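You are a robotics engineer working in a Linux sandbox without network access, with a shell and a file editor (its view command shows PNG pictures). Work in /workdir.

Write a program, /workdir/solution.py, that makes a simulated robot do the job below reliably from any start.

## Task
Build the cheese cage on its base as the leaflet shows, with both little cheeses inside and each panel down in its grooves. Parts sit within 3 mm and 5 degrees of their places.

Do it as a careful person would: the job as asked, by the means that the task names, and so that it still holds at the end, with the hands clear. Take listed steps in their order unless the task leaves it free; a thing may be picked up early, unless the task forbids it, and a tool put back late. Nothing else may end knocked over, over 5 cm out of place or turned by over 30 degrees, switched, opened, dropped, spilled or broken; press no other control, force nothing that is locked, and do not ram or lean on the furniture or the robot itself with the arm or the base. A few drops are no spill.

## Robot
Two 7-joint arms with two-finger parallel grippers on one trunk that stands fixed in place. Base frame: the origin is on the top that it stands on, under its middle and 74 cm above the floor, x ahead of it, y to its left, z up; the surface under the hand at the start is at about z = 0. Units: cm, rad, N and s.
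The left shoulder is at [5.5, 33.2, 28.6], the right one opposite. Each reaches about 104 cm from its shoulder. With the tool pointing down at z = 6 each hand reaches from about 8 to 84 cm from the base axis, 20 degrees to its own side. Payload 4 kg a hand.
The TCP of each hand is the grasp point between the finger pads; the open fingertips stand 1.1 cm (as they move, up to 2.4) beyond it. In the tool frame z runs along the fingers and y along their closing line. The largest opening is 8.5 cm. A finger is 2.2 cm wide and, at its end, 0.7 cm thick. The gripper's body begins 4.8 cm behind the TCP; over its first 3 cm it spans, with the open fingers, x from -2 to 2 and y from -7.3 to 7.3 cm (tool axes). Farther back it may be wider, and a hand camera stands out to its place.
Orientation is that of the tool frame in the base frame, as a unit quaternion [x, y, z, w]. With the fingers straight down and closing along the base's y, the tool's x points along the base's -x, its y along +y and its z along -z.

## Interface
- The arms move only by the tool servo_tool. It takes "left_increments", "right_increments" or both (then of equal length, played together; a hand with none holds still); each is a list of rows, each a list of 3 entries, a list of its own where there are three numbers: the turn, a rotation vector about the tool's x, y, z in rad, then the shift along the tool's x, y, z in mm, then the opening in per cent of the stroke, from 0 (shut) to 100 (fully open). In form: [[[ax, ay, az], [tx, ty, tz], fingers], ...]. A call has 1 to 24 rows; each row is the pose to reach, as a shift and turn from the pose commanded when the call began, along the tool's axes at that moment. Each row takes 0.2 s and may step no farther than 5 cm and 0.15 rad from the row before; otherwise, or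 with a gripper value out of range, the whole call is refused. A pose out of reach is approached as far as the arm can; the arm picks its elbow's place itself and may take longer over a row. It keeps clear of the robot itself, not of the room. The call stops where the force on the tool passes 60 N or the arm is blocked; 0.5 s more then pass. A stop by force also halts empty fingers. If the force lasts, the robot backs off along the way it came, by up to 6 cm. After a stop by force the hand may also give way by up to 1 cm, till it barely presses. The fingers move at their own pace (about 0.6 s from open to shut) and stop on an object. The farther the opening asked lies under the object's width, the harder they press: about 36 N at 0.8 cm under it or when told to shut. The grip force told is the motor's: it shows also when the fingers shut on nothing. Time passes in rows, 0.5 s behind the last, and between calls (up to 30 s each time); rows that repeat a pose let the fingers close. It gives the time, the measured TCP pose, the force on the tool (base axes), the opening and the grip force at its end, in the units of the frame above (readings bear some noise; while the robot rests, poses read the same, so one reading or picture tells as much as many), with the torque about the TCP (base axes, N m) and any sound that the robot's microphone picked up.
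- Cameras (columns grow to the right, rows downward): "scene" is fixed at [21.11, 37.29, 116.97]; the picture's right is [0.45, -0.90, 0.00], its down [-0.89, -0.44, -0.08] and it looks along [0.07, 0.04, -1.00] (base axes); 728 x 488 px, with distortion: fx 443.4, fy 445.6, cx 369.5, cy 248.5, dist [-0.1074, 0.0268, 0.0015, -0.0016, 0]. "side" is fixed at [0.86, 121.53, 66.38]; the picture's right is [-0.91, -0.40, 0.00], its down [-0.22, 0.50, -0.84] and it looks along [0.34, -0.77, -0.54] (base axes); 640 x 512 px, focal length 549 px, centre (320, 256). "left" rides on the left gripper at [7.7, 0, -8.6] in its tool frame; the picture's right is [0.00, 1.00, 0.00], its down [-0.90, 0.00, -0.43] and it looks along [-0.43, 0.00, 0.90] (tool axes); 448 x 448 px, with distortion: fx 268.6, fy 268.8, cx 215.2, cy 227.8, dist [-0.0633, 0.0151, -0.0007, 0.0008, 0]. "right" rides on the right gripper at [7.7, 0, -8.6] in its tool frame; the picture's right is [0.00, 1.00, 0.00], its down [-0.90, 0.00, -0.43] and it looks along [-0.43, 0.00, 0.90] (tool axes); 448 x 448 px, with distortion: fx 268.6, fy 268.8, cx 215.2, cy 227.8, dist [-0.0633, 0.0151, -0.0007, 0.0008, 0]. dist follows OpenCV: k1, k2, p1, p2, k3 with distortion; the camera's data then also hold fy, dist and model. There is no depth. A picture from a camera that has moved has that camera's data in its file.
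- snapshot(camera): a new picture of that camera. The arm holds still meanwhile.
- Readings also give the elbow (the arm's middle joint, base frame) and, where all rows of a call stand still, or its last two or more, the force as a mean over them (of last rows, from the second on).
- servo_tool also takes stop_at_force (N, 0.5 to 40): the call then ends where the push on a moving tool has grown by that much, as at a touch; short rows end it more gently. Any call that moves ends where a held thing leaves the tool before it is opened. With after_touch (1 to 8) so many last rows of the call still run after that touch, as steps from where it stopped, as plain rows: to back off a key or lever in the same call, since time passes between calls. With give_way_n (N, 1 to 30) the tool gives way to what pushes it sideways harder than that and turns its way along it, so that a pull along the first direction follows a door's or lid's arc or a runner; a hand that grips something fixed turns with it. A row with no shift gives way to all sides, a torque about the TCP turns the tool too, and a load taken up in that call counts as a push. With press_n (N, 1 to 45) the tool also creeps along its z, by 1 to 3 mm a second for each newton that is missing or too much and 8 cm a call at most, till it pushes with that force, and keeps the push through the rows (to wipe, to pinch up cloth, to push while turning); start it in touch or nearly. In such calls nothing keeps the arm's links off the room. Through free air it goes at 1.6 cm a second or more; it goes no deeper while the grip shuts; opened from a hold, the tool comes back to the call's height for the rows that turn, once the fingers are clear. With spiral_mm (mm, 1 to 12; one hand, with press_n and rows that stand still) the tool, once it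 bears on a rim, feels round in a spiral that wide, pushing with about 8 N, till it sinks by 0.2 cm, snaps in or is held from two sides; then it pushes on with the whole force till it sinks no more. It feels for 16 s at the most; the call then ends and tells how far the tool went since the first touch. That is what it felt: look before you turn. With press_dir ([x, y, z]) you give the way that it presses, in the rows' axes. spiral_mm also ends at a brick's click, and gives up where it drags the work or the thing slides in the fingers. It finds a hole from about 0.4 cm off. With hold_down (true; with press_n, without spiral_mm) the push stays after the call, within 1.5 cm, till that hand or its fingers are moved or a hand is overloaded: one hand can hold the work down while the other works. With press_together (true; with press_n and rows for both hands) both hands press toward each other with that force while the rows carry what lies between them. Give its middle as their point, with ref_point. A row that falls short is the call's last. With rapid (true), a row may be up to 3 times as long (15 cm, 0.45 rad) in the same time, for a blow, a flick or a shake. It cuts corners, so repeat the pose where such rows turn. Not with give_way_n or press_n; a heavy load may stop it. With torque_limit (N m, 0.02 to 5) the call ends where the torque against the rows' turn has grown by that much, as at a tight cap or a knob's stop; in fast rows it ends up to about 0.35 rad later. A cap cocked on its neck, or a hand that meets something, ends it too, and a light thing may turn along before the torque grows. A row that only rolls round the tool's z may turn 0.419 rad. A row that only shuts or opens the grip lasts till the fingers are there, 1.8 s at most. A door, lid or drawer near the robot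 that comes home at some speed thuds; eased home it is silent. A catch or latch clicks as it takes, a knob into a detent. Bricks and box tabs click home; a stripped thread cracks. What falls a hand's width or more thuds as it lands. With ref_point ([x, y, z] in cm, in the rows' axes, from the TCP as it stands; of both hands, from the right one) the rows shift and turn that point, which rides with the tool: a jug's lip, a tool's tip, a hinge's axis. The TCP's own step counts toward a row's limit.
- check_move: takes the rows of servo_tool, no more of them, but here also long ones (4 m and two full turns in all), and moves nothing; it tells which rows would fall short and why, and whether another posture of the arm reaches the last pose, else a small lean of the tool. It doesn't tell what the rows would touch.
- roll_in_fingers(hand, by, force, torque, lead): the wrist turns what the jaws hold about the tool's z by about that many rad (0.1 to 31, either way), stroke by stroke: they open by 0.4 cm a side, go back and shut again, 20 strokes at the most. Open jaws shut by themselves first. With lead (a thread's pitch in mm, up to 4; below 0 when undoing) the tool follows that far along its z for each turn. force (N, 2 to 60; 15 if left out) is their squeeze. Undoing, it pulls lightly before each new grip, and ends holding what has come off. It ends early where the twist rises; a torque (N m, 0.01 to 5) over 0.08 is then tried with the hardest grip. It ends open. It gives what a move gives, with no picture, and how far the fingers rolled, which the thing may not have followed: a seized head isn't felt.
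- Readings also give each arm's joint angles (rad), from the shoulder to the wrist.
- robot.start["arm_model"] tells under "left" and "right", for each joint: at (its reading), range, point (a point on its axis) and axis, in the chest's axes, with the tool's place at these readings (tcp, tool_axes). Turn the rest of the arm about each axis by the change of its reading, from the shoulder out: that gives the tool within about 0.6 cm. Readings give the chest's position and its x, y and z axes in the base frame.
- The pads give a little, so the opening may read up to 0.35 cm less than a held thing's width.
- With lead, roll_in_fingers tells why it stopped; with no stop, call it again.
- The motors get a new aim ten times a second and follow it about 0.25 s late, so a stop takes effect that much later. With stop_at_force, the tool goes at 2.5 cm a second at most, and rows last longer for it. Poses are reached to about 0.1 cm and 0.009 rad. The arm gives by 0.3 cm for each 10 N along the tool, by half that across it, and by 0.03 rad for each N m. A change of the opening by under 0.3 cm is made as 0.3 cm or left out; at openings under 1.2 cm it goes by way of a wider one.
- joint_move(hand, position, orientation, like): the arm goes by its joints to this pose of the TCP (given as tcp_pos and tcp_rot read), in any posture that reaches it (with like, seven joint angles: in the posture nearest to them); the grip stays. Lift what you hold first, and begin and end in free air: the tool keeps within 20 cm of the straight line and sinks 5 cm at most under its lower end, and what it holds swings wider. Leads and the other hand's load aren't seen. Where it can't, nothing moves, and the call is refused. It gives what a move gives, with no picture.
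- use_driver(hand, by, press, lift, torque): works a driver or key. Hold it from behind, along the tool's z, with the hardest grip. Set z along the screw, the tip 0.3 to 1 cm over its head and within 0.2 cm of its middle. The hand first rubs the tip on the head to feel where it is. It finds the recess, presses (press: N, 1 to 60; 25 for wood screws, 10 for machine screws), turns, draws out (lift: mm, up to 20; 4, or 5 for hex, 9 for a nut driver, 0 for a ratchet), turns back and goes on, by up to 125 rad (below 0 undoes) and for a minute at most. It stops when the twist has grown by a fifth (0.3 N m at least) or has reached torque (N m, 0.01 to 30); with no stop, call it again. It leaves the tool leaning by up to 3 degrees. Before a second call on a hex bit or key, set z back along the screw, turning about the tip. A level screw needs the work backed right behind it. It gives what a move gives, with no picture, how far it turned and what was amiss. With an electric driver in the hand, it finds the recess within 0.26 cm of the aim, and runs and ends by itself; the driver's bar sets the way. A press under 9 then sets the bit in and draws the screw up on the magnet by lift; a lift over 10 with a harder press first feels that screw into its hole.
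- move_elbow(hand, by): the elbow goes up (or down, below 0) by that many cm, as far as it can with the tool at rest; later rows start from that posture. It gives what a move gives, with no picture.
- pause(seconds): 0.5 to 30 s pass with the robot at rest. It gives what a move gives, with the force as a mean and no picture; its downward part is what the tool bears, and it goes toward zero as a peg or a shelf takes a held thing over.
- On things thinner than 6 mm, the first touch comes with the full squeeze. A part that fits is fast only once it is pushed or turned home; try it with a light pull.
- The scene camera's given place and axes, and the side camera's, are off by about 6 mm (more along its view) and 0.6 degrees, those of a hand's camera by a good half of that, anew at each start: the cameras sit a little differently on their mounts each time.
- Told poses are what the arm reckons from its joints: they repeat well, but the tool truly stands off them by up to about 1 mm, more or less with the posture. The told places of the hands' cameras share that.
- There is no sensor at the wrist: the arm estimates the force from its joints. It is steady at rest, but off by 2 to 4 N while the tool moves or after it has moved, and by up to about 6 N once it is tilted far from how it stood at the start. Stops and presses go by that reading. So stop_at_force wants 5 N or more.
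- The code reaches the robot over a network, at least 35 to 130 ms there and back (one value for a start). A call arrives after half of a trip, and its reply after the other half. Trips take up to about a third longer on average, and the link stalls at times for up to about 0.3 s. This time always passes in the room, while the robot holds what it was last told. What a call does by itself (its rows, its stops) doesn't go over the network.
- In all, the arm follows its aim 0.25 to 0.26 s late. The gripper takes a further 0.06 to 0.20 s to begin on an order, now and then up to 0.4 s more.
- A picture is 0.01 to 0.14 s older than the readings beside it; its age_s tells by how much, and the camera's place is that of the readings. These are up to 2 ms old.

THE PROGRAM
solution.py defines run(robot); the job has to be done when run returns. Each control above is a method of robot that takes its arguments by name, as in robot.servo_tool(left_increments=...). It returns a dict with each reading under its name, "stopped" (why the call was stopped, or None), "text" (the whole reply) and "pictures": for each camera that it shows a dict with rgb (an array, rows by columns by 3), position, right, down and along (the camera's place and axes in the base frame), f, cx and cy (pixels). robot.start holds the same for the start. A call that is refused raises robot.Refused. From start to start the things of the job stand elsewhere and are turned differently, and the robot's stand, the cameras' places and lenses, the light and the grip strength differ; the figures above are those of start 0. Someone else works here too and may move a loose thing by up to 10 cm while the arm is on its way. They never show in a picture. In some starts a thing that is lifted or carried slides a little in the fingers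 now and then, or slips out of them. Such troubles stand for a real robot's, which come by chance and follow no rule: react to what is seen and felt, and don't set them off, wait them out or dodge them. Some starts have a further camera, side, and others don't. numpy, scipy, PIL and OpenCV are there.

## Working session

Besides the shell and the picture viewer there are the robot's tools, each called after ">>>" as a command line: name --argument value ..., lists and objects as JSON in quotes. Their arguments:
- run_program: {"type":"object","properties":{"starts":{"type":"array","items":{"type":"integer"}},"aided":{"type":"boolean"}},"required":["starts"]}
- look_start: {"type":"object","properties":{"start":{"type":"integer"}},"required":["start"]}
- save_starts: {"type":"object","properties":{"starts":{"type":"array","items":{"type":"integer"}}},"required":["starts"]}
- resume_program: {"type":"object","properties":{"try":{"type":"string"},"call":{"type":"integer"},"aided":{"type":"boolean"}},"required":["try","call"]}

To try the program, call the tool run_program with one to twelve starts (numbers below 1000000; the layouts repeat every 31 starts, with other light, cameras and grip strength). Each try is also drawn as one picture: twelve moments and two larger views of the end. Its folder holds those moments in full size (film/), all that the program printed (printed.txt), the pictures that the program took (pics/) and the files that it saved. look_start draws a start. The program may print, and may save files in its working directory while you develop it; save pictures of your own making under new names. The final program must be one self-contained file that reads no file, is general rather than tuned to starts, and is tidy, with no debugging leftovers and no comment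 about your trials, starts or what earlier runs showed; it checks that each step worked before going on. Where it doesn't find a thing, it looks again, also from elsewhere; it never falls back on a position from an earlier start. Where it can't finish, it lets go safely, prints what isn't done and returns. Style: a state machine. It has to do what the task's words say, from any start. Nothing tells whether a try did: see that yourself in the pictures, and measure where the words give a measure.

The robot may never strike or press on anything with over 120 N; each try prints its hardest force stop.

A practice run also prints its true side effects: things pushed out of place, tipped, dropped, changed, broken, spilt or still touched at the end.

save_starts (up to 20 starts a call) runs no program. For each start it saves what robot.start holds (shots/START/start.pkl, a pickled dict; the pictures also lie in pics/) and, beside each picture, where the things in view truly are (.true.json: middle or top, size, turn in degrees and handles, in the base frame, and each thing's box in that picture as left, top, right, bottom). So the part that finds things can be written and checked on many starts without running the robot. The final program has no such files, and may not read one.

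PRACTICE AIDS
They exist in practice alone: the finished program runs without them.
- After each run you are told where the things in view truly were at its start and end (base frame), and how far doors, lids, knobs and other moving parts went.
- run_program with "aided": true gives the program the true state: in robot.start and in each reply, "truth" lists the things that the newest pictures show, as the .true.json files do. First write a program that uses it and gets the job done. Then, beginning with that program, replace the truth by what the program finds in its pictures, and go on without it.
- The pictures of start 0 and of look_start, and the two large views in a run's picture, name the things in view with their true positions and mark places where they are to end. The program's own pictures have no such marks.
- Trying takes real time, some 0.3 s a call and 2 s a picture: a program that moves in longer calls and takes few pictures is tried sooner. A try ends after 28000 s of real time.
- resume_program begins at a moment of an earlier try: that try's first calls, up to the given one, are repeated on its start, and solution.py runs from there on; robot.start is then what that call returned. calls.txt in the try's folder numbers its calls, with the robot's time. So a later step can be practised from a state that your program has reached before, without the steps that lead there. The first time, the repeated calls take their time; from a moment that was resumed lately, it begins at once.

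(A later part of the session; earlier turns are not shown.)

```bash
cd /workdir; ls; ls w w/src runs; wc -l w/src/*; cat w/src/10_geometry.py w/src/20_shapes.py
```

```text
pics
runs
shots
solution.py
start0
w
runs:
003_start2
004_start2
005_start2
006_start2
007_start2
008_start2
008_start33
009_start2

w:
a.png
b.png
cc.py
col.py
dev.py
exp1.py
exp2.py
exp_common.py
kin.py
lib0.py
m0.png
m1.png
m2.png
m3.png
m4.png
mkexp.py
mont.py
rect.py
show.py
src
t1.py
t2.py
t3.py
t4.py
t5.py
tr.py

w/src:
10_geometry.py
20_shapes.py
30_arm.py
40_vision.py
60_hand.py
70_job.py
  176 w/src/10_geometry.py
   79 w/src/20_shapes.py
  137 w/src/30_arm.py
  228 w/src/40_vision.py
  235 w/src/60_hand.py
  305 w/src/70_job.py
 1160 total
"""Builds the cheese cage: draining block, cheeses, posts, long panels, short panels, roof.

Things are found by their colours, measured by fitting their edges in the hand cameras'
pictures, and put in place one by one by a state machine (class Job).
Units are cm, rad and N; poses are 4 x 4 matrices in the robot's base frame.
"""
import functools
import itertools
import math

import cv2
import numpy as np
from scipy.spatial import ConvexHull, cKDTree
from scipy.spatial.transform import Rotation

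# ----------------------------------------------------------------------------- geometry

X, Y, Z = np.eye(3)


def shift(*offset):
    """The pose that shifts by the offset (one vector, an array of them, or x, y, z)."""
    offset = np.asarray(offset[0] if len(offset) == 1 else offset, float)
    pose = np.tile(np.eye(4), offset.shape[:-1] + (1, 1))
    pose[..., :3, 3] = offset
    return pose


def turn(axis, angle):
    """The pose that turns about the x, y or z axis by the angle (or an array of angles)."""
    k = int(np.argmax(axis))
    i, j = (k + 1) % 3, (k + 2) % 3
    pose = np.tile(np.eye(4), np.shape(angle) + (1, 1))
    pose[..., i, i] = pose[..., j, j] = np.cos(angle)
    pose[..., j, i] = np.sin(angle)
    pose[..., i, j] = -np.sin(angle)
    return pose


def screw(motion):
    """The pose for a shift (first three numbers) and a rotation vector (last three)."""
    pose = shift(motion[:3])
    pose[:3, :3] = cv2.Rodrigues(np.array(motion[3:], float))[0]
    return pose


def unscrew(pose):
    return np.r_[pose[:3, 3], Rotation.from_matrix(pose[:3, :3]).as_rotvec()]


def inverse(pose):
    return np.linalg.inv(pose)


def move(pose, points):
    """The points as the pose (or each of an array of poses) carries them."""
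    if pose.ndim == 2:
        return points @ pose[:3, :3].T + pose[:3, 3]
    return points @ np.swapaxes(pose[..., :3, :3], -1, -2) + pose[..., None, :3, 3]


def standing(x, y, yaw, z=0.0):
    return shift(x, y, z) @ turn(Z, yaw)


def yaw_of(pose):
    return math.atan2(pose[1, 0], pose[0, 0])


def tilt_of(pose):
    return math.acos(np.clip(pose[2, 2], -1, 1))


def wrap(angle, period=2 * math.pi):
    return (angle + period / 2) % period - period / 2


def length(vectors):
    return np.linalg.norm(vectors, axis=-1)


def unit(vectors):
    return vectors / np.maximum(length(vectors), 1e-9)[..., None]


def rectangle(half_x, half_y, z, x=0.0, y=0.0):
    return np.array([[x + a * half_x, y + b * half_y, z]
                     for a, b in ((1, 1), (-1, 1), (-1, -1), (1, -1))])


def circle(radius, z, x=0.0, sides=32):
    angles = np.arange(sides) * 2 * math.pi / sides
    return np.c_[x + radius * np.cos(angles), radius * np.sin(angles), np.full(sides, z)]


def outline(corners):
    """The edges round a polygon."""
    return list(zip(corners, np.roll(corners, -1, axis=0)))


def prism_edges(lower, upper):
    return outline(lower) + outline(upper) + list(zip(lower, upper))


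class Solid:
    """A convex body, given by its corners."""

    def __init__(self, *corners):
        self.corners = np.vstack(corners)
        planes = ConvexHull(self.corners).equations
        planes = planes[np.unique(planes.round(4) + 0.0, axis=0, return_index=True)[1]]
        self.normals, self.offsets = planes[:, :3], planes[:, 3]
        self.middle = (self.corners.min(0) + self.corners.max(0)) / 2
        self.half = np.ptp(self.corners, axis=0) / 2

    def distance(self, points):
        """How far the points lie outside at least; below 0 inside."""
        beyond = length(np.maximum(np.abs(points - self.middle) - self.half, 0))
        planes = (points @ self.normals.T + self.offsets).max(-1)
        return np.where(planes > 0, np.maximum(planes, beyond), planes)

    def hit(self, eye, points, grow=0.0):
        """Where the rays from the eye (0) through the points (1) enter; inf where they miss."""
        height = self.normals @ eye + self.offsets - grow
        rate = (points - eye) @ self.normals.T
        cut = -height / np.where(np.abs(rate) < 1e-9, 1e-9, rate)
        enter = np.where(rate <= -1e-9, cut, 0).max(-1)
        leave = np.where(rate > -1e-9, cut, np.inf).min(-1)
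        return np.where(enter < leave, enter, np.inf)


class Shape:
    """A part's model: its colour, its convex bodies and points along the edges that show."""

    def __init__(self, colour, solids, edges, step=0.2):
        self.colour, self.solids = colour, solids
        points, tangents = [], []
        for start, end in edges:
            count = max(1, round(length(end - start) / step))
            points.append(start + np.outer((np.arange(count) + 0.5) / count, end - start))
            tangents.append(np.tile(unit(end - start), (count, 1)))
        self.points, self.tangents = np.vstack(points), np.vstack(tangents)
        self.corners = np.vstack([solid.corners for solid in solids])
        self.middle = (self.corners.min(0) + self.corners.max(0)) / 2
        self.radius = length(self.corners - self.middle).max()


class Thing:
    """A shape somewhere: its pose counts from its carrier (a holder, the base or a hand)."""

    def __init__(self, name, shape, local=None, carrier=None):
        self.name, self.shape, self.local, self.carrier = name, shape, local, carrier
        self.pivot = np.eye(4)

    @property
    def pose(self):
        return self.local if self.carrier is None else self.carrier.pose @ self.local

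    @property
    def middle(self):
        return move(self.pose, self.shape.middle)

    def hand_to(self, carrier):
        pose = self.pose
        self.carrier = carrier
        self.local = pose if carrier is None else inverse(carrier.pose) @ pose

    def distance(self, points):
        points = move(inverse(self.pose), points)
        return np.min([solid.distance(points) for solid in self.shape.solids], axis=0)

    def hit(self, eye, points, grow=0.0):
        back = inverse(self.pose)
        eye, points = move(back, eye), move(back, points)
        return np.min([solid.hit(eye, points, grow) for solid in self.shape.solids], axis=0)


# ----------------------------------------------------------------------------- the kit
# Each part's frame lies in the middle of the face that it rests on, z up.

BASE_TOP = 2.6
SOCKET = (7.43, 5.43)
BLOCK_TOP = 1.8
DISH_X, DISH_FLOOR = 2.85, 1.0
CHEESE_RADIUS, CHEESE_TOP = 2.4, 2.1
POST_HALF, POST_TOP, TENON = 1.3, 10.0, 1.7
PANEL_TOP = 9.9
ROOF_RIM, KNOB_TOP = 1.0, 5.3


def box(half_x, half_y, low, high, x=0.0, y=0.0):
    return rectangle(half_x, half_y, low, x, y), rectangle(half_x, half_y, high, x, y)


def base_shape(top=BASE_TOP, sx=SOCKET[0], sy=SOCKET[1], mouth=0.9):
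    plate = box(10, 8, 0, top)
    edges = prism_edges(*plate)
    for a, b in itertools.product((1, -1), repeat=2):
        edges += outline(rectangle(mouth, mouth, top, a * sx, b * sy))
    return Shape("brown", [Solid(*plate)], edges)


def block_shape():
    body = box(5.9, 2.92, 0, BLOCK_TOP)
    dishes = outline(circle(2.68, BLOCK_TOP, DISH_X)) + outline(circle(2.68, BLOCK_TOP, -DISH_X))
    return Shape("blue", [Solid(*body)], prism_edges(*body) + dishes)


def cheese_shape(bevel=0.27):
    rings = [circle(CHEESE_RADIUS - bevel, 0), circle(CHEESE_RADIUS, bevel),
             circle(CHEESE_RADIUS, CHEESE_TOP - bevel), circle(CHEESE_RADIUS - bevel, CHEESE_TOP)]
    return Shape("cream", [Solid(*rings)], outline(rings[1]) + outline(rings[3]))


def post_shape(groove=0.38, depth=0.6):
    """The grooves face +x and +y."""
    h, floor = POST_HALF, POST_HALF - depth
    plan = [(-h, -h), (h, -h), (h, -groove), (floor, -groove), (floor, groove), (h, groove), (h, h),
            (groove, h), (groove, floor), (-groove, floor), (-groove, h), (-h, h)]
    lower, upper = (np.c_[plan, np.full(len(plan), z)] for z in (0, POST_TOP))
    body = box(h, h, 0, POST_TOP)
    sides = [(a, b) for a, b in zip(lower, upper) if np.abs(a).max() == h]
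    return Shape("orange", [Solid(*body), Solid(*box(0.8, 0.8, -TENON, 0))],
                 outline(body[0]) + outline(upper) + sides)


def panel_shape(half, frame=1.2):
    body = box(half, 0.3, 0.8, PANEL_TOP - 0.8)
    ends = box(half - 0.15, 0.19, 0, PANEL_TOP)
    return Shape("green", [Solid(*body, *ends)], outline(ends[0]) + outline(ends[1]) + list(zip(*body))
                 + list(zip(body[1], ends[1])) + list(zip(body[0], ends[0])))


def roof_shape(eaves=1.45, ridge=2.9):
    skirt = box(9.7, 7.7, 0, eaves)
    knob = circle(1.3, ridge, sides=12), circle(1.3, KNOB_TOP, sides=12)
    return Shape("green", [Solid(*skirt, rectangle(3.7, 1.7, ridge)), Solid(*knob)], prism_edges(*skirt))


def holder_shape(half_x, half_y, top):
    body = box(half_x, half_y, 0, top)
    return Shape("orange", [Solid(*body)], prism_edges(*body))


def leaflet_shape():
    """A sheet that leans back (toward +y) on a stand."""
    sheet = np.array([[-21, -9.65, 0], [21, -9.65, 0], [21, 5.5, 26.5], [-21, 5.5, 26.5]])
    return Shape("paper", [Solid(sheet, rectangle(21, 9.65, 0))], outline(sheet), step=0.5)


BASE, BLOCK, CHEESE, POST, ROOF = base_shape(), block_shape(), cheese_shape(), post_shape(), roof_shape()
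LONG_PANEL, SHORT_PANEL = panel_shape(6.7), panel_shape(4.7)
POST_HOLDER, PANEL_HOLDER = holder_shape(11.5, 3.5, 2.4), holder_shape(8, 8.5, 2.2)
LEAFLET = leaflet_shape()
```

```bash
cd /workdir; cat w/src/30_arm.py w/src/40_vision.py
```

```text
# ----------------------------------------------------------------------------- the arms

OPEN = 8.5
CAMERA_AT, CAMERA_ALONG = np.array([7.7, 0, -8.6]), np.array([-0.43, 0, 0.903])
POINT_DOWN = turn(Y, math.pi)
TWISTS = np.array([0, 0.45, -0.45, 0.9, -0.9, 1.4, -1.4])


def tip_reach(width):
    """How far the fingertips stand beyond the TCP; they swing on links of 5.7 cm."""
    return 2.4 - 5.7 + math.sqrt(5.7 ** 2 - (width / 2 - 0.55) ** 2)


@functools.lru_cache
def hand_shape(width):
    """What the gripper hides from its own camera."""
    h, tip = width / 2, tip_reach(width)
    solids = [Solid(*box(2.1, 3.8, -9, -5.9))]
    for side in (1, -1):
        def slab(half_x, *plan):
            return Solid([(x, side * y, z) for x in (half_x, -half_x) for y, z in plan])
        solids.append(slab(1.1, (h + 0.1, tip - 0.1), (h + 0.7, tip - 0.1), (h + 1.1, tip - 1.2),
                           (h + 1.5, tip - 4.4), (h + 0.1, tip - 4.4)))
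        solids.append(slab(1.9, (h + 0.2, tip - 4.6), (h + 2.6, tip - 4.8), (7, -7), (7, -8.5),
                           (0.6, -8.5), (0.6, -6.5)))
    return Shape("black", solids, outline(rectangle(1, 1, -5)))


def hand_balls(width):
    """Balls (x, y, z, radius) in the tool frame that cover the gripper and its camera."""
    h, tip = width / 2, tip_reach(width)
    balls = [(0, 0, -10.5, 4.2), (0, 0, -14.5, 4.6), (8, 0, -10.3, 3.2), (6, 0, -14, 3.6)]
    for side in (1, -1):
        balls += [(x, side * (h + 0.35), tip - 0.45, 0.45) for x in (-0.7, 0, 0.7)]
        balls += [(x, side * (h + 0.75), tip - 1.7, 0.75) for x in (-0.45, 0.45)]
        balls += [(0, side * (h + 1.2), tip - 3.4, 1.2), (0, side * (h + 1.7), tip - 5.3, 1.8),
                  (0, side * 5.2, -6.8, 2.1), (0, side * 1.9, -7.4, 2.7)]
    return np.array(balls)


def rod_balls(start, end, radius, count):
    """Balls along a rod (or along each of an array of rods)."""
    along = np.linspace(0, 1, count)[:, None]
    middles = np.asarray(start, float)[..., None, :] * (1 - along) + np.asarray(end, float)[..., None, :] * along
    return np.concatenate([middles, np.full(middles.shape[:-1] + (1,), radius)], -1)


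@functools.lru_cache
def load_balls(shape):
    """Small balls that fill a part."""
    low, high = shape.corners.min(0) + 0.25, shape.corners.max(0) - 0.25
    grid = np.array(list(itertools.product(
        *(np.linspace(a, b, max(2, math.ceil((b - a) / 2.2) + 1)) for a, b in zip(low, high)))))
    inside = np.min([solid.distance(grid) for solid in shape.solids], axis=0) < 0.4
    return np.c_[grid[inside], np.full(inside.sum(), 0.3)]


def carry_balls(pose, balls):
    middles = move(pose, balls[:, :3])
    return np.concatenate([middles, np.broadcast_to(balls[:, 3:], middles.shape[:-1] + (1,))], -1)


def ball_gap(moving, fixed):
    """The least gap between two sets of balls, for each set in an array of them."""
    gaps = length(moving[..., :, None, :3] - fixed[..., None, :, :3])
    return (gaps - moving[..., :, None, 3] - fixed[..., None, :, 3]).min((-1, -2))


MAST = np.vstack([rod_balls((0, 0, 2), (0, 0, 9), 5.6, 3), rod_balls((4, 0, 11), (-10, 0, 11), 3.8, 4),
                  rod_balls((0, 0, 14), (-30, 0, 85), 4.0, 14)])


class Chain:
    """One arm's kinematics. Stretched upright, its joints turn about z, y, z, y, z, y, z."""

    def __init__(self, model, chest):
        upright, points, axes = shift(chest), [], []
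        for axis, point, angle in zip(np.array(model["axis"]), np.array(model["point"]), model["at"]):
            points.append(move(upright, point))
            axes.append(upright[:3, :3] @ axis)
            upright = upright @ shift(point) @ screw(np.r_[0, 0, 0, -angle * unit(axis)]) @ shift(-point)
        self.signs = np.sign(np.sum(axes, axis=1))
        self.limits = np.array(model["range"])
        self.shoulder = np.r_[points[0][:2], points[1][2]]
        self.upper = np.array([0, points[2][1] - points[0][1], points[3][2] - points[1][2]])
        self.fore = np.array([0, points[5][1] - points[2][1], points[5][2] - points[3][2]])
        self.hand = move(upright, np.array(model["tcp"]))[2] - points[5][2]
        self.column = rod_balls(self.shoulder * (1, 1, 0), self.shoulder + 1.5 * Z, 5.2, 7)

    def forward(self, angles):
        """The elbow, the wrist and the tool's pose."""
        q = np.moveaxis(angles * self.signs, -1, 0)
        elbow = shift(self.shoulder) @ turn(Z, q[0]) @ turn(Y, q[1]) @ shift(self.upper) @ turn(Z, q[2])
        wrist = elbow @ turn(Y, q[3]) @ shift(self.fore)
        tool = wrist @ turn(Z, q[4]) @ turn(Y, q[5]) @ turn(Z, q[6] + math.pi) @ shift(self.hand * Z)
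        return elbow[..., :3, 3], wrist[..., :3, 3], tool

    def solve(self, poses):
        """The elbow-up postures for the poses: one for each of TWISTS, the third joint's angle."""
        poses, q3 = poses[..., None, :, :], TWISTS
        wrist = poses[..., :3, 3] - self.hand * poses[..., :3, 2] - self.shoulder
        (_, out, upper), (_, back, fore) = self.upper, self.fore
        slack = (wrist ** 2).sum(-1) - upper ** 2 - fore ** 2 - out ** 2 - back ** 2
        q4 = 1.5
        for _ in range(3):
            skew = 2 * out * (back * np.cos(q3) + fore * np.sin(q4) * np.sin(q3))
            q4 = np.arccos(np.clip((slack - skew) / (2 * upper * fore), -1, 1))
        ahead = fore * np.sin(q4) * np.cos(q3) - back * np.sin(q3)
        aside = fore * np.sin(q4) * np.sin(q3) + back * np.cos(q3) + out
        radial = np.sqrt(np.maximum(wrist[..., 0] ** 2 + wrist[..., 1] ** 2 - aside ** 2, 0))
        q1 = np.arctan2(wrist[..., 1], wrist[..., 0]) - np.arctan2(aside, radial)
        q2 = np.arctan2(radial, wrist[..., 2]) - np.arctan2(ahead, upper + fore * np.cos(q4))
        forearm = turn(Z, q1) @ turn(Y, q2) @ turn(Z, q3) @ turn(Y, q4)
        rest = np.swapaxes(forearm, -1, -2)[..., :3, :3] @ (poses @ turn(Z, math.pi))[..., :3, :3]
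        q5 = wrap(np.arctan2(rest[..., 1, 2], rest[..., 0, 2]) , 2 * math.pi)
        q5 = np.where(np.abs(q5) > 2.2, q5 - np.sign(q5) * math.pi, q5)
        rest = turn(Z, -q5)[..., :3, :3] @ rest
        q6, q7 = np.arctan2(rest[..., 0, 2], rest[..., 2, 2]), np.arctan2(rest[..., 1, 0], rest[..., 1, 1])
        angles = wrap(np.stack(np.broadcast_arrays(q1, q2, q3, q4, q5, q6, q7), -1)) * self.signs
        return np.where((radial > 5)[..., None], angles, np.inf * np.ones(7)).clip(-9, 9)

    def strain(self, angles):
        """How unfit postures are: 0 when easy, inf at a joint's limit or at full stretch."""
        room = np.minimum(angles - self.limits[:, 0], self.limits[:, 1] - angles)
        room[..., 3] = np.minimum(room[..., 3], angles[..., 3] - 0.3)
        cost = (np.maximum(0.3 - room, 0) ** 2).sum(-1) * 25 + 0.3 * angles[..., 2] ** 2
        cost += 0.3 * np.maximum(np.abs(angles[..., 4]) - 1.0, 0) + np.maximum(-angles[..., 1] - 0.25, 0) * 3
        return np.where(room.min(-1) > 0.06, cost, np.inf)

    def balls(self, angles):
        """Balls that cover the upper arm, the forearm and the wrist, and the tool's pose."""
        elbow, wrist, tool = self.forward(angles)
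        flange = tool[..., :3, 3] - 18.5 * tool[..., :3, 2]
        upper = rod_balls(0.7 * self.shoulder + 0.3 * elbow, elbow, 5.8, 6)
        return upper, rod_balls(elbow, wrist, 5.4, 6)[..., 1:, :], rod_balls(wrist, flange, 4.9, 3), tool


# ----------------------------------------------------------------------------- pictures

# Colours as log(red / green) and log(blue / green), less those of the table top, with their spreads.
COLOURS = {"table": ((0.0, 0.0), (0.09, 0.09)), "brown": ((0.43, -0.37), (0.16, 0.2)),
           "orange": ((0.33, -0.46), (0.16, 0.18)), "blue": ((-0.17, 0.36), (0.2, 0.2)),
           "green": ((-0.2, -0.3), (0.15, 0.16)), "cream": ((0.17, -0.31), (0.09, 0.11)),
           "paper": ((0.13, -0.13), (0.06, 0.07))}


def pick(image, pixels):
    """The image's values at the pixels, interpolated."""
    flat = pixels.reshape(-1, 2).astype(np.float32)
    padded = np.resize(flat, (-(-len(flat) // 1024), 1024, 2))
    values = cv2.remap(image, padded, None, cv2.INTER_LINEAR, borderMode=cv2.BORDER_REPLICATE)
    return values.reshape((-1,) + image.shape[2:])[:len(flat)].reshape(pixels.shape[:-1] + image.shape[2:])


def told_pose(picture):
    pose = shift(picture["position"])
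    pose[:3, :3] = Rotation.from_matrix(np.c_[picture["right"], picture["down"], picture["along"]]).as_matrix()
    return pose


class Sight:
    """A camera at some place. Its mount holds its offset from where it is said to be."""

    def __init__(self, lens, told, mount, blockers=()):
        self.lens, self.told, self.mount, self.blockers = lens, told, mount, list(blockers)
        self.size = np.array(lens["rgb"].shape[1::-1])

    @property
    def pose(self):
        return self.told @ self.mount.local

    @property
    def eye(self):
        return self.pose[:3, 3]

    def project(self, points):
        seen = move(inverse(self.pose), points)
        depth = np.maximum(seen[..., 2], 0.1)
        x, y = np.clip(seen[..., 0] / depth, -2, 2), np.clip(seen[..., 1] / depth, -2, 2)
        k1, k2, p1, p2, k3 = self.lens.get("dist", np.zeros(5))
        rr = x * x + y * y
        swell = 1 + rr * (k1 + rr * (k2 + rr * k3))
        u = x * swell + 2 * p1 * x * y + p2 * (rr + 2 * x * x)
        v = y * swell + 2 * p2 * x * y + p1 * (rr + 2 * y * y)
        return np.stack([self.lens["f"] * u + self.lens["cx"] - 0.5,
                         self.lens.get("fy", self.lens["f"]) * v + self.lens["cy"] - 0.5], -1)

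    def shows(self, points, others=(), border=3):
        """Which of the points lie in the picture, hidden by neither the hand nor the others."""
        pixels = self.project(points)
        shown = ((pixels > border) & (pixels < self.size - 1 - border)).all(-1)
        for thing, grow in [(thing, 0.15) for thing in self.blockers] + [(thing, -0.02) for thing in others]:
            shown[shown] = thing.hit(self.eye, points[shown], grow) > 0.9995
        return shown


class View(Sight):
    """A picture, and the camera that took it."""

    def __init__(self, picture, mount, blockers=()):
        super().__init__(picture, told_pose(picture), mount, blockers)
        self.image = cv2.GaussianBlur(picture["rgb"].astype(np.float32), (0, 0), 0.5)
        soft = cv2.GaussianBlur(self.image, (0, 0), 0.8) + 4
        self.hue = np.log(soft[..., [0, 2]] / soft[..., [1]])
        self.light = soft.mean(-1)
        self.likeness = {}

    def like(self, colour):
        """How much each pixel has the colour, from 0 to 1."""
        if colour not in self.likeness:
            middle, spread = COLOURS[colour]
            off = (((self.hue - self.mount.table_hue - middle) / spread) ** 2).sum(-1)
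            self.likeness[colour] = (1 / (1 + off ** 2)).astype(np.float32)
        return self.likeness[colour]


class Mount:
    """What is learnt about one camera: its true seat and the hue that the table top has in it."""

    def __init__(self):
        self.local = self.pivot = np.eye(4)
        self.table_hue = np.array([0.0, -0.08])


class Trace:
    """The points of a thing's edges that a view should show, and the edges found beside them."""

    def __init__(self, view, thing, things, spacing=4.0):
        self.view, self.thing = view, thing
        shape, pose = thing.shape, thing.pose
        points = move(pose, shape.points)
        others = [other for other in things if other is not thing] + [thing]
        index = np.flatnonzero(view.shows(points, others))
        pixels = view.project(points[index])
        run = view.project(move(pose, shape.points[index] + 0.2 * shape.tangents[index])) - pixels
        along = unit(run)
        keep = np.diff(np.floor(np.cumsum(np.minimum(length(run) / spacing, 1))), prepend=0) > 0
        self.crowded = np.zeros(len(index), bool)
        for i, j in cKDTree(pixels).query_pairs(3.2) if len(index) else ():
            gap = pixels[j] - pixels[i]
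            if abs(along[i] @ along[j]) > 0.9 and abs(along[i, 0] * gap[1] - along[i, 1] * gap[0]) > 0.6:
                self.crowded[[i, j]] = True
        self.points, self.along, self.crowded = shape.points[index][keep], along[keep], self.crowded[keep]
        self.across = self.along[:, ::-1] * (1, -1)
        self.targets, self.weights = pixels[keep], np.zeros(keep.sum())

    def pixels(self):
        return self.view.project(move(self.thing.pose, self.points))

    def measure(self, reach):
        """Looks across each point, that many pixels either way, for the nearest clear edge."""
        if not len(self.points):
            return self
        pixels = self.pixels()
        offsets = np.arange(-reach - 1, reach + 1.1, 0.5)
        spots = (pixels[:, None, None] + offsets[:, None, None] * self.across[:, None, None]
                 + np.arange(-2, 2.1)[:, None] * self.along[:, None, None])
        profile = pick(self.view.image, spots).mean(2)
        slope = length(profile[:, 2:] - profile[:, :-2])
        offsets = offsets[1:-1]
        peaks = (slope[:, 1:-1] >= slope[:, :-2]) & (slope[:, 1:-1] >= slope[:, 2:])
        merit = peaks * np.sqrt(slope[:, 1:-1]) * np.exp(-(offsets[1:-1] / reach) ** 2)
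        best, rows = merit.argmax(1) + 1, np.arange(len(pixels))
        before, peak, after = (slope[rows, best + k] for k in (-1, 0, 1))
        fine = 0.25 * (before - after) / np.minimum(before - 2 * peak + after, -1e-6)
        self.targets = pixels + (offsets[best] + np.clip(fine, -0.5, 0.5))[:, None] * self.across
        contrast = peak / (2.5 + 0.04 * profile.mean((1, 2)))
        self.weights = (merit.max(1) > 0) * contrast ** 4 / (1 + contrast ** 4)
        return self

    def misses(self):
        return ((self.pixels() - self.targets) * self.across).sum(1)

    def support(self):
        """How many of the points have a clear edge right where the model has it."""
        return float((self.weights * (np.abs(self.misses()) < 1.2)).sum())


def adjust(unknowns, rounds, reaches):
    """Moves things and mounts until the traces' points lie on their targets, round by round.

    unknowns: (thing or mount, how far it may be off along and about the x, y and z of its pivot).
    """
    starts = [(item.local @ item.pivot, inverse(item.pivot)) for item, _ in unknowns]
    spreads = np.array([spread for _, spread in unknowns], float)
    free = spreads > 0
    state = np.zeros(free.sum())

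    def misses(state):
        motions = np.zeros(spreads.shape)
        motions[free] = state * spreads[free]
        for (item, _), (start, back), motion in zip(unknowns, starts, motions):
            item.local = start @ screw(motion) @ back
        return np.concatenate([trace.misses() for trace in traces])

    for reach, traces in zip(reaches, rounds):
        trust = np.concatenate([trace.weights * np.where(trace.crowded, 0.15, 1) for trace in traces])
        miss = misses(state)
        slopes = np.array([(misses(state + 0.01 * step) - miss) / 0.01 for step in np.eye(len(state))]).T
        change = np.zeros(len(state))
        for scale in np.geomspace(reach / 2, max(reach / 5, 0.45), 6):
            weighted = slopes.T * trust / (1 + ((miss + slopes @ change) / scale) ** 2) ** 1.5
            change = -np.linalg.solve(weighted @ slopes + np.eye(len(state)), weighted @ miss + state)
        state = state + change
        misses(state)
    return traces


def fit(unknowns, pairs, things, reaches=(5, 3, 2)):
    """Fits the edges of the pairs (view, thing) to those in the pictures. Returns their traces."""
    rounds = ([Trace(view, thing, things).measure(reach) for view, thing in pairs] for reach in reaches)
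    return adjust(unknowns, rounds, reaches)


def agreement(traces):
    """The share of the expected edge points that were found, and their number."""
    count = sum(len(trace.points) for trace in traces)
    return sum(trace.support() for trace in traces) / max(count, 1), count


def spread_out(**reaches):
    """Poses on a grid, e.g. x=(1, 0.2) for shifts along x of up to 1 in steps of 0.2, or turn_z=(...)."""
    poses = np.eye(4)[None]
    for name, (reach, step) in reaches.items():
        amounts = np.linspace(-reach, reach, 1 + 2 * math.ceil(reach / step))
        axis = np.eye(3)["xyz".index(name[-1])]
        steps = turn(axis, amounts) if name.startswith("turn") else shift(np.outer(amounts, axis))
        poses = (poses[:, None] @ steps).reshape(-1, 4, 4)
    return poses


def search(view, group, things, motions):
    """Gives the first of the group, which carries the rest, the motion that suits the picture best."""
    leader = group[0]
    probes, signs, colours = [], [], []
    for thing in group:
        trace = Trace(view, thing, things, spacing=7)
        points = move(thing.pose, trace.points)
        aside = np.c_[trace.across, np.zeros(len(points))] @ view.pose[:3, :3].T
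        aside *= 2 * length(points - view.eye)[:, None] / view.lens["f"]
        pairs = np.stack([points + aside, points - aside], 1)
        same = [other for other in things + [thing] if other.shape.colour == thing.shape.colour]
        covered = np.any([np.isfinite(other.hit(view.eye, pairs)) for other in same], axis=0)
        probes.append(pairs)
        signs.append(covered[:, 0] * 1.0 - covered[:, 1])
        colours += [thing.shape.colour] * len(points)
    probes, signs, colours = np.vstack(probes), np.concatenate(signs), np.array(colours)
    if len(probes) < 8:
        return
    pivot = leader.pose @ leader.pivot
    probes = move(inverse(pivot), probes.reshape(-1, 3))
    scores = []
    for some in np.array_split(motions, 1 + len(motions) // 500):
        moved = move(pivot @ some, probes)
        pixels = view.project(moved).reshape(len(some), -1, 2, 2)
        seen = pick(view.image, pixels)
        step = length(seen[:, :, 0] - seen[:, :, 1]) / (8 + 0.12 * seen.mean((2, 3)))
        score = (0.6 * step ** 2 / (1 + step ** 2)).sum(1)
        for colour in set(colours):
            likeness = pick(view.like(colour), pixels[:, colours == colour])
            score += (likeness[..., 0] - likeness[..., 1]) @ signs[colours == colour]
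        scores.append(score - 0.015 * len(signs) * length(moved - probes @ pivot[:3, :3].T - pivot[:3, 3]).mean(1))
    leader.local = leader.local @ leader.pivot @ motions[np.concatenate(scores).argmax()] @ inverse(leader.pivot)
```

```bash
cd /workdir; cat w/src/60_hand.py
```

```text
# ----------------------------------------------------------------------------- moving


class Trouble(Exception):
    """A step did not go as planned."""


def listed(vector):
    return [float(value) for value in vector]


class Hand:
    """One arm with its gripper and camera."""

    def __init__(self, robot, side, room):
        self.robot, self.side, self.room = robot, side, room
        self.chain = Chain(robot.start["arm_model"][side], robot.start["chest position"])
        self.mount, self.lens = Mount(), robot.start["pictures"][side]
        self.read(robot.start)
        self.aim, self.opening = self.pose, self.width
        self.camera = inverse(self.pose) @ told_pose(self.lens)

    @property
    def load(self):
        return next((thing for thing in self.room.things if thing.carrier is self), None)

    def read(self, reply):
        self.pose = shift(reply[f"{self.side}_tcp_pos"])
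        self.pose[:3, :3] = Rotation.from_quat(reply[f"{self.side}_tcp_rot"]).as_matrix()
        self.angles = np.array(reply[f"{self.side}_joint angles"])
        self.width = float(np.clip(reply[f"{self.side}_width"], 0, OPEN))
        self.force = np.array(reply[f"{self.side}_contact_force"])
        self.stopped = reply["stopped"]

    def gripper(self, pose):
        return Thing("gripper", hand_shape(round(self.width, 1)), pose)

    def look(self):
        picture = self.robot.snapshot(camera=self.side)["pictures"][self.side]
        return View(picture, self.mount, [self.gripper(self.pose)])

    def follow(self, poses, **options):
        """Moves the tool through the poses, one row each. Tells whether it got to the end."""
        fingers = 100 * self.opening / OPEN
        for first in range(0, len(poses), 24):
            batch = poses[first:first + 24]
            steps = [unscrew(inverse(self.aim) @ pose) for pose in batch]
            rows = [[listed(step[3:]), listed(10 * step[:3]), fingers] for step in steps]
            self.read(self.robot.servo_tool(**{f"{self.side}_increments": rows}, **options))
            off = unscrew(inverse(self.pose) @ batch[-1])
            if self.stopped or length(off[:3]) > 0.8 or length(off[3:]) > 0.06:
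                self.aim = self.pose
                return False
            self.aim = batch[-1]
        return True

    def line(self, goal, step=3.0):
        """Poses along the straight way to the goal."""
        motion = unscrew(inverse(self.aim) @ goal)
        count = max(1, math.ceil(length(motion[:3]) / step), math.ceil(length(motion[3:]) / 0.1))
        return [self.aim @ screw(motion * (k + 1) / count) for k in range(count)]

    def slide(self, goal, step=3.0, **options):
        return self.follow(self.line(goal, step), **options)

    def set_fingers(self, opening):
        self.opening = opening
        self.follow([self.aim, self.aim])

    def swing(self, angles):
        """Goes to a posture by the joints."""
        goal = self.chain.forward(angles)[2]
        try:
            self.read(self.robot.joint_move(
                hand=self.side, position=listed(goal[:3, 3]),
                orientation=listed(Rotation.from_matrix(goal[:3, :3]).as_quat()), like=listed(angles)))
        except self.robot.Refused as refusal:
            raise Trouble(f"the {self.side} arm can't get there: {refusal}") from None
        self.aim = self.pose if self.stopped else goal
        if self.stopped:
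            raise Trouble(f"the {self.side} arm {self.stopped}")

    def travel(self, angles):
        """Goes to a posture along a way that is clear."""
        for posture in self.room.route(self, angles):
            self.swing(posture)


class Room:
    """All that is known to stand about, and the planning of moves that keep clear of it."""

    def __init__(self, robot):
        self.things = []
        self.hands = [Hand(robot, side, self) for side in ("left", "right")]

    def gaps(self, balls, ignore=()):
        """Each ball's distance from the table and from the things that no hand holds."""
        gaps = np.minimum(balls[..., 2] - balls[..., 3], 5.0)
        for thing in self.things:
            if thing.carrier in self.hands or thing in ignore:
                continue
            near = length(balls[..., :3] - thing.middle) - balls[..., 3] < thing.shape.radius + 3
            near &= balls[..., 2] - balls[..., 3] < move(thing.pose, thing.shape.corners)[:, 2].max() + 3
            if near.any():
                gaps[near] = np.minimum(gaps[near], thing.distance(balls[near][:, :3]) - balls[near][:, 3])
        return gaps

    def robot_balls(self, hand, aside=False):
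        """The mast and the other arm; only its column if that arm may be moved aside."""
        other = self.other(hand)
        balls = [MAST, other.chain.column]
        if not aside:
            *links, tool = other.chain.balls(other.angles)
            balls += links + [carry_balls(tool, hand_balls(other.width))]
        return np.vstack(balls)

    def other(self, hand):
        return self.hands[hand is self.hands[0]]

    def arm_gaps(self, hand, angles, tool_balls, aside=False):
        """The least gap that the arm's links leave to the room, and the arm and tool to the robot."""
        upper, fore, wrist, tool = hand.chain.balls(angles)
        tool_balls = carry_balls(tool, tool_balls)
        links = np.concatenate([upper, fore, wrist], -2)
        far_end = np.concatenate([wrist, tool_balls], -2)
        return np.min([self.gaps(links).min(-1), ball_gap(far_end, hand.chain.column),
                       ball_gap(tool_balls, upper),
                       ball_gap(np.concatenate([links, tool_balls], -2), self.robot_balls(hand, aside))], axis=0)

    def crowding(self, poses, balls, ignore=()):
        """The cost of the tool's nearness to things, for each of the poses; inf where it would touch."""
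        gaps = self.gaps(carry_balls(poses, balls), ignore)
        cost = (np.maximum(np.minimum(0.6 + 0.6 * balls[:, 3], 2.5) - gaps, 0) ** 2).sum(-1)
        return np.where(gaps.min(-1) > 0, 0.3 * cost, np.inf)

    def postures(self, hand, runs, width=OPEN, aside=False):
        """The best postures for runs of poses that are gone through in one go, and their costs."""
        angles = np.swapaxes(hand.chain.solve(runs), 1, 2)
        cost = hand.chain.strain(angles).max(-1)
        cost[np.abs(np.diff(angles, axis=2)).max((2, 3), initial=0) > 1.2] = np.inf
        balls = hand_balls(width)
        balls = balls[balls[:, 3] > 1]
        order = np.argsort(cost, axis=1)
        rows = np.arange(len(runs))
        best, best_cost = order[:, 0].copy(), np.full(len(runs), np.inf)
        for twist in order.T:
            todo = rows[cost[rows, twist] < best_cost]
            for part in np.array_split(todo, 1 + len(todo) // 200) if len(todo) else ():
                gap = self.arm_gaps(hand, angles[part, twist[part]], balls, aside).min(-1)
                total = np.where(gap > 1, cost[part, twist[part]] + 0.4 * np.maximum(3.5 - gap, 0) ** 2, np.inf)
                better = total < best_cost[part]
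                best[part[better]], best_cost[part[better]] = twist[part[better]], total[better]
        return angles[rows, best], best_cost

    def tool_balls(self, hand):
        balls, load = hand_balls(hand.width), hand.load
        return balls if load is None else np.vstack([balls, carry_balls(load.local, load_balls(load.shape))])

    def route(self, hand, goal):
        """Postures between which the joints can move straight; raised only as far as is needed."""
        start, balls = hand.angles, self.tool_balls(hand)

        def gaps(angles):
            tool = hand.chain.forward(angles)[2]
            return np.minimum(self.gaps(carry_balls(tool, balls)).min(-1), self.arm_gaps(hand, angles, balls))

        def raised(share, lift):
            angles = start + share * (goal - start)
            return angles + lift * (tucked(angles[0], angles[6]) - angles)

        def between(a, b):
            return np.linspace(a, b, 3 + int(np.abs(b - a).max() / 0.06))

        ends = gaps(np.array([start, goal]))
        ways = [[]] + [[raised(share, lift) for share in shares] for lift in (0.12, 0.25, 0.4, 0.6, 0.8, 1)
                       for shares in ((0.5,), (0.2,), (0.8,), (0,), (1,), (0.15, 0.85), (0, 1))]
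        for margin in (1.8, 0.7):
            for way in ways:
                stops = [start] + way + [goal]
                path = np.vstack([between(a, b) for a, b in zip(stops, stops[1:])])
                from_ends = np.abs(path[:, None] - [start, goal]).max(-1)
                needed = np.minimum(margin, (ends - 0.3 + 3 * from_ends).min(-1))
                if (gaps(path) >= needed).all():
                    return [leg for a, b in zip(stops, stops[1:]) for leg in self.legs(hand, a, b)]
        raise Trouble(f"the {hand.side} arm has no clear way")

    def legs(self, hand, start, goal):
        """Halves a joint move until the tool stays near the straight line and hardly sinks."""
        places = hand.chain.forward(np.linspace(start, goal, 11))[2][:, :3, 3]
        stray = length(places - np.linspace(places[0], places[-1], 11)).max()
        if stray < 12 and places[:, 2].min() > min(places[0, 2], places[-1, 2]) - 3:
            return [goal]
        middle = (start + goal) / 2
        return self.legs(hand, start, middle) + self.legs(hand, middle, goal)

    def viewpoint(self, hand, subjects, poses, costs=0.0, then=None):
        """The posture, for one of the poses, that shows the subjects well and lies on the way."""
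        angles, cost = self.postures(hand, poses[:, None], hand.width)
        angles = angles[:, 0]
        cost = cost + costs + self.crowding(poses, self.tool_balls(hand) + (0, 0, 0, 1.2))
        cost += 0.25 * np.abs(angles - hand.angles).max(-1)
        if then is not None:
            cost += 0.8 * np.abs(angles - then).max(-1)
        points = np.vstack([move(thing.pose, thing.shape.points) for thing in subjects])
        points = points[points[:, 2] > 0.5]
        points = points[::1 + len(points) // 150]
        resting = [thing for thing in self.things if thing.carrier not in self.hands]
        best, best_cost = None, np.inf
        for k in np.argsort(cost)[:80]:
            if cost[k] >= best_cost:
                break
            blockers = [hand.gripper(poses[k])]
            if hand.load:
                blockers.append(Thing("load", hand.load.shape, poses[k] @ hand.load.local))
            sight = Sight(hand.lens, poses[k] @ hand.camera, hand.mount, blockers)
            facing = np.all([thing.hit(sight.eye, points, -0.02) > 0.9995 for thing in subjects], axis=0)
            total = cost[k] + 8 * (1 - sight.shows(points[facing], resting, border=12).mean())
            if total < best_cost:
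                best, best_cost = angles[k], total
        return best


def tucked(azimuth, roll):
    """The posture with the upper arm upright and the tool held high, pointing down."""
    return np.array([azimuth, 0, 0, 1.45, 0, math.pi - 1.45, roll])


def facing(hand, target, yaws, pitches, distances):
    """Tool poses from which the hand's camera looks at the target, for all of the choices given."""
    yaw, pitch, distance = (grid.ravel() for grid in np.meshgrid(yaws, pitches, distances))
    camera = hand.camera
    aimed = camera[:3, 3] + np.outer(distance, unit(camera[:3, 2] - 0.16 * camera[:3, 1]))
    return shift(target) @ turn(Z, yaw) @ POINT_DOWN @ turn(Y, pitch) @ shift(-aimed)
```

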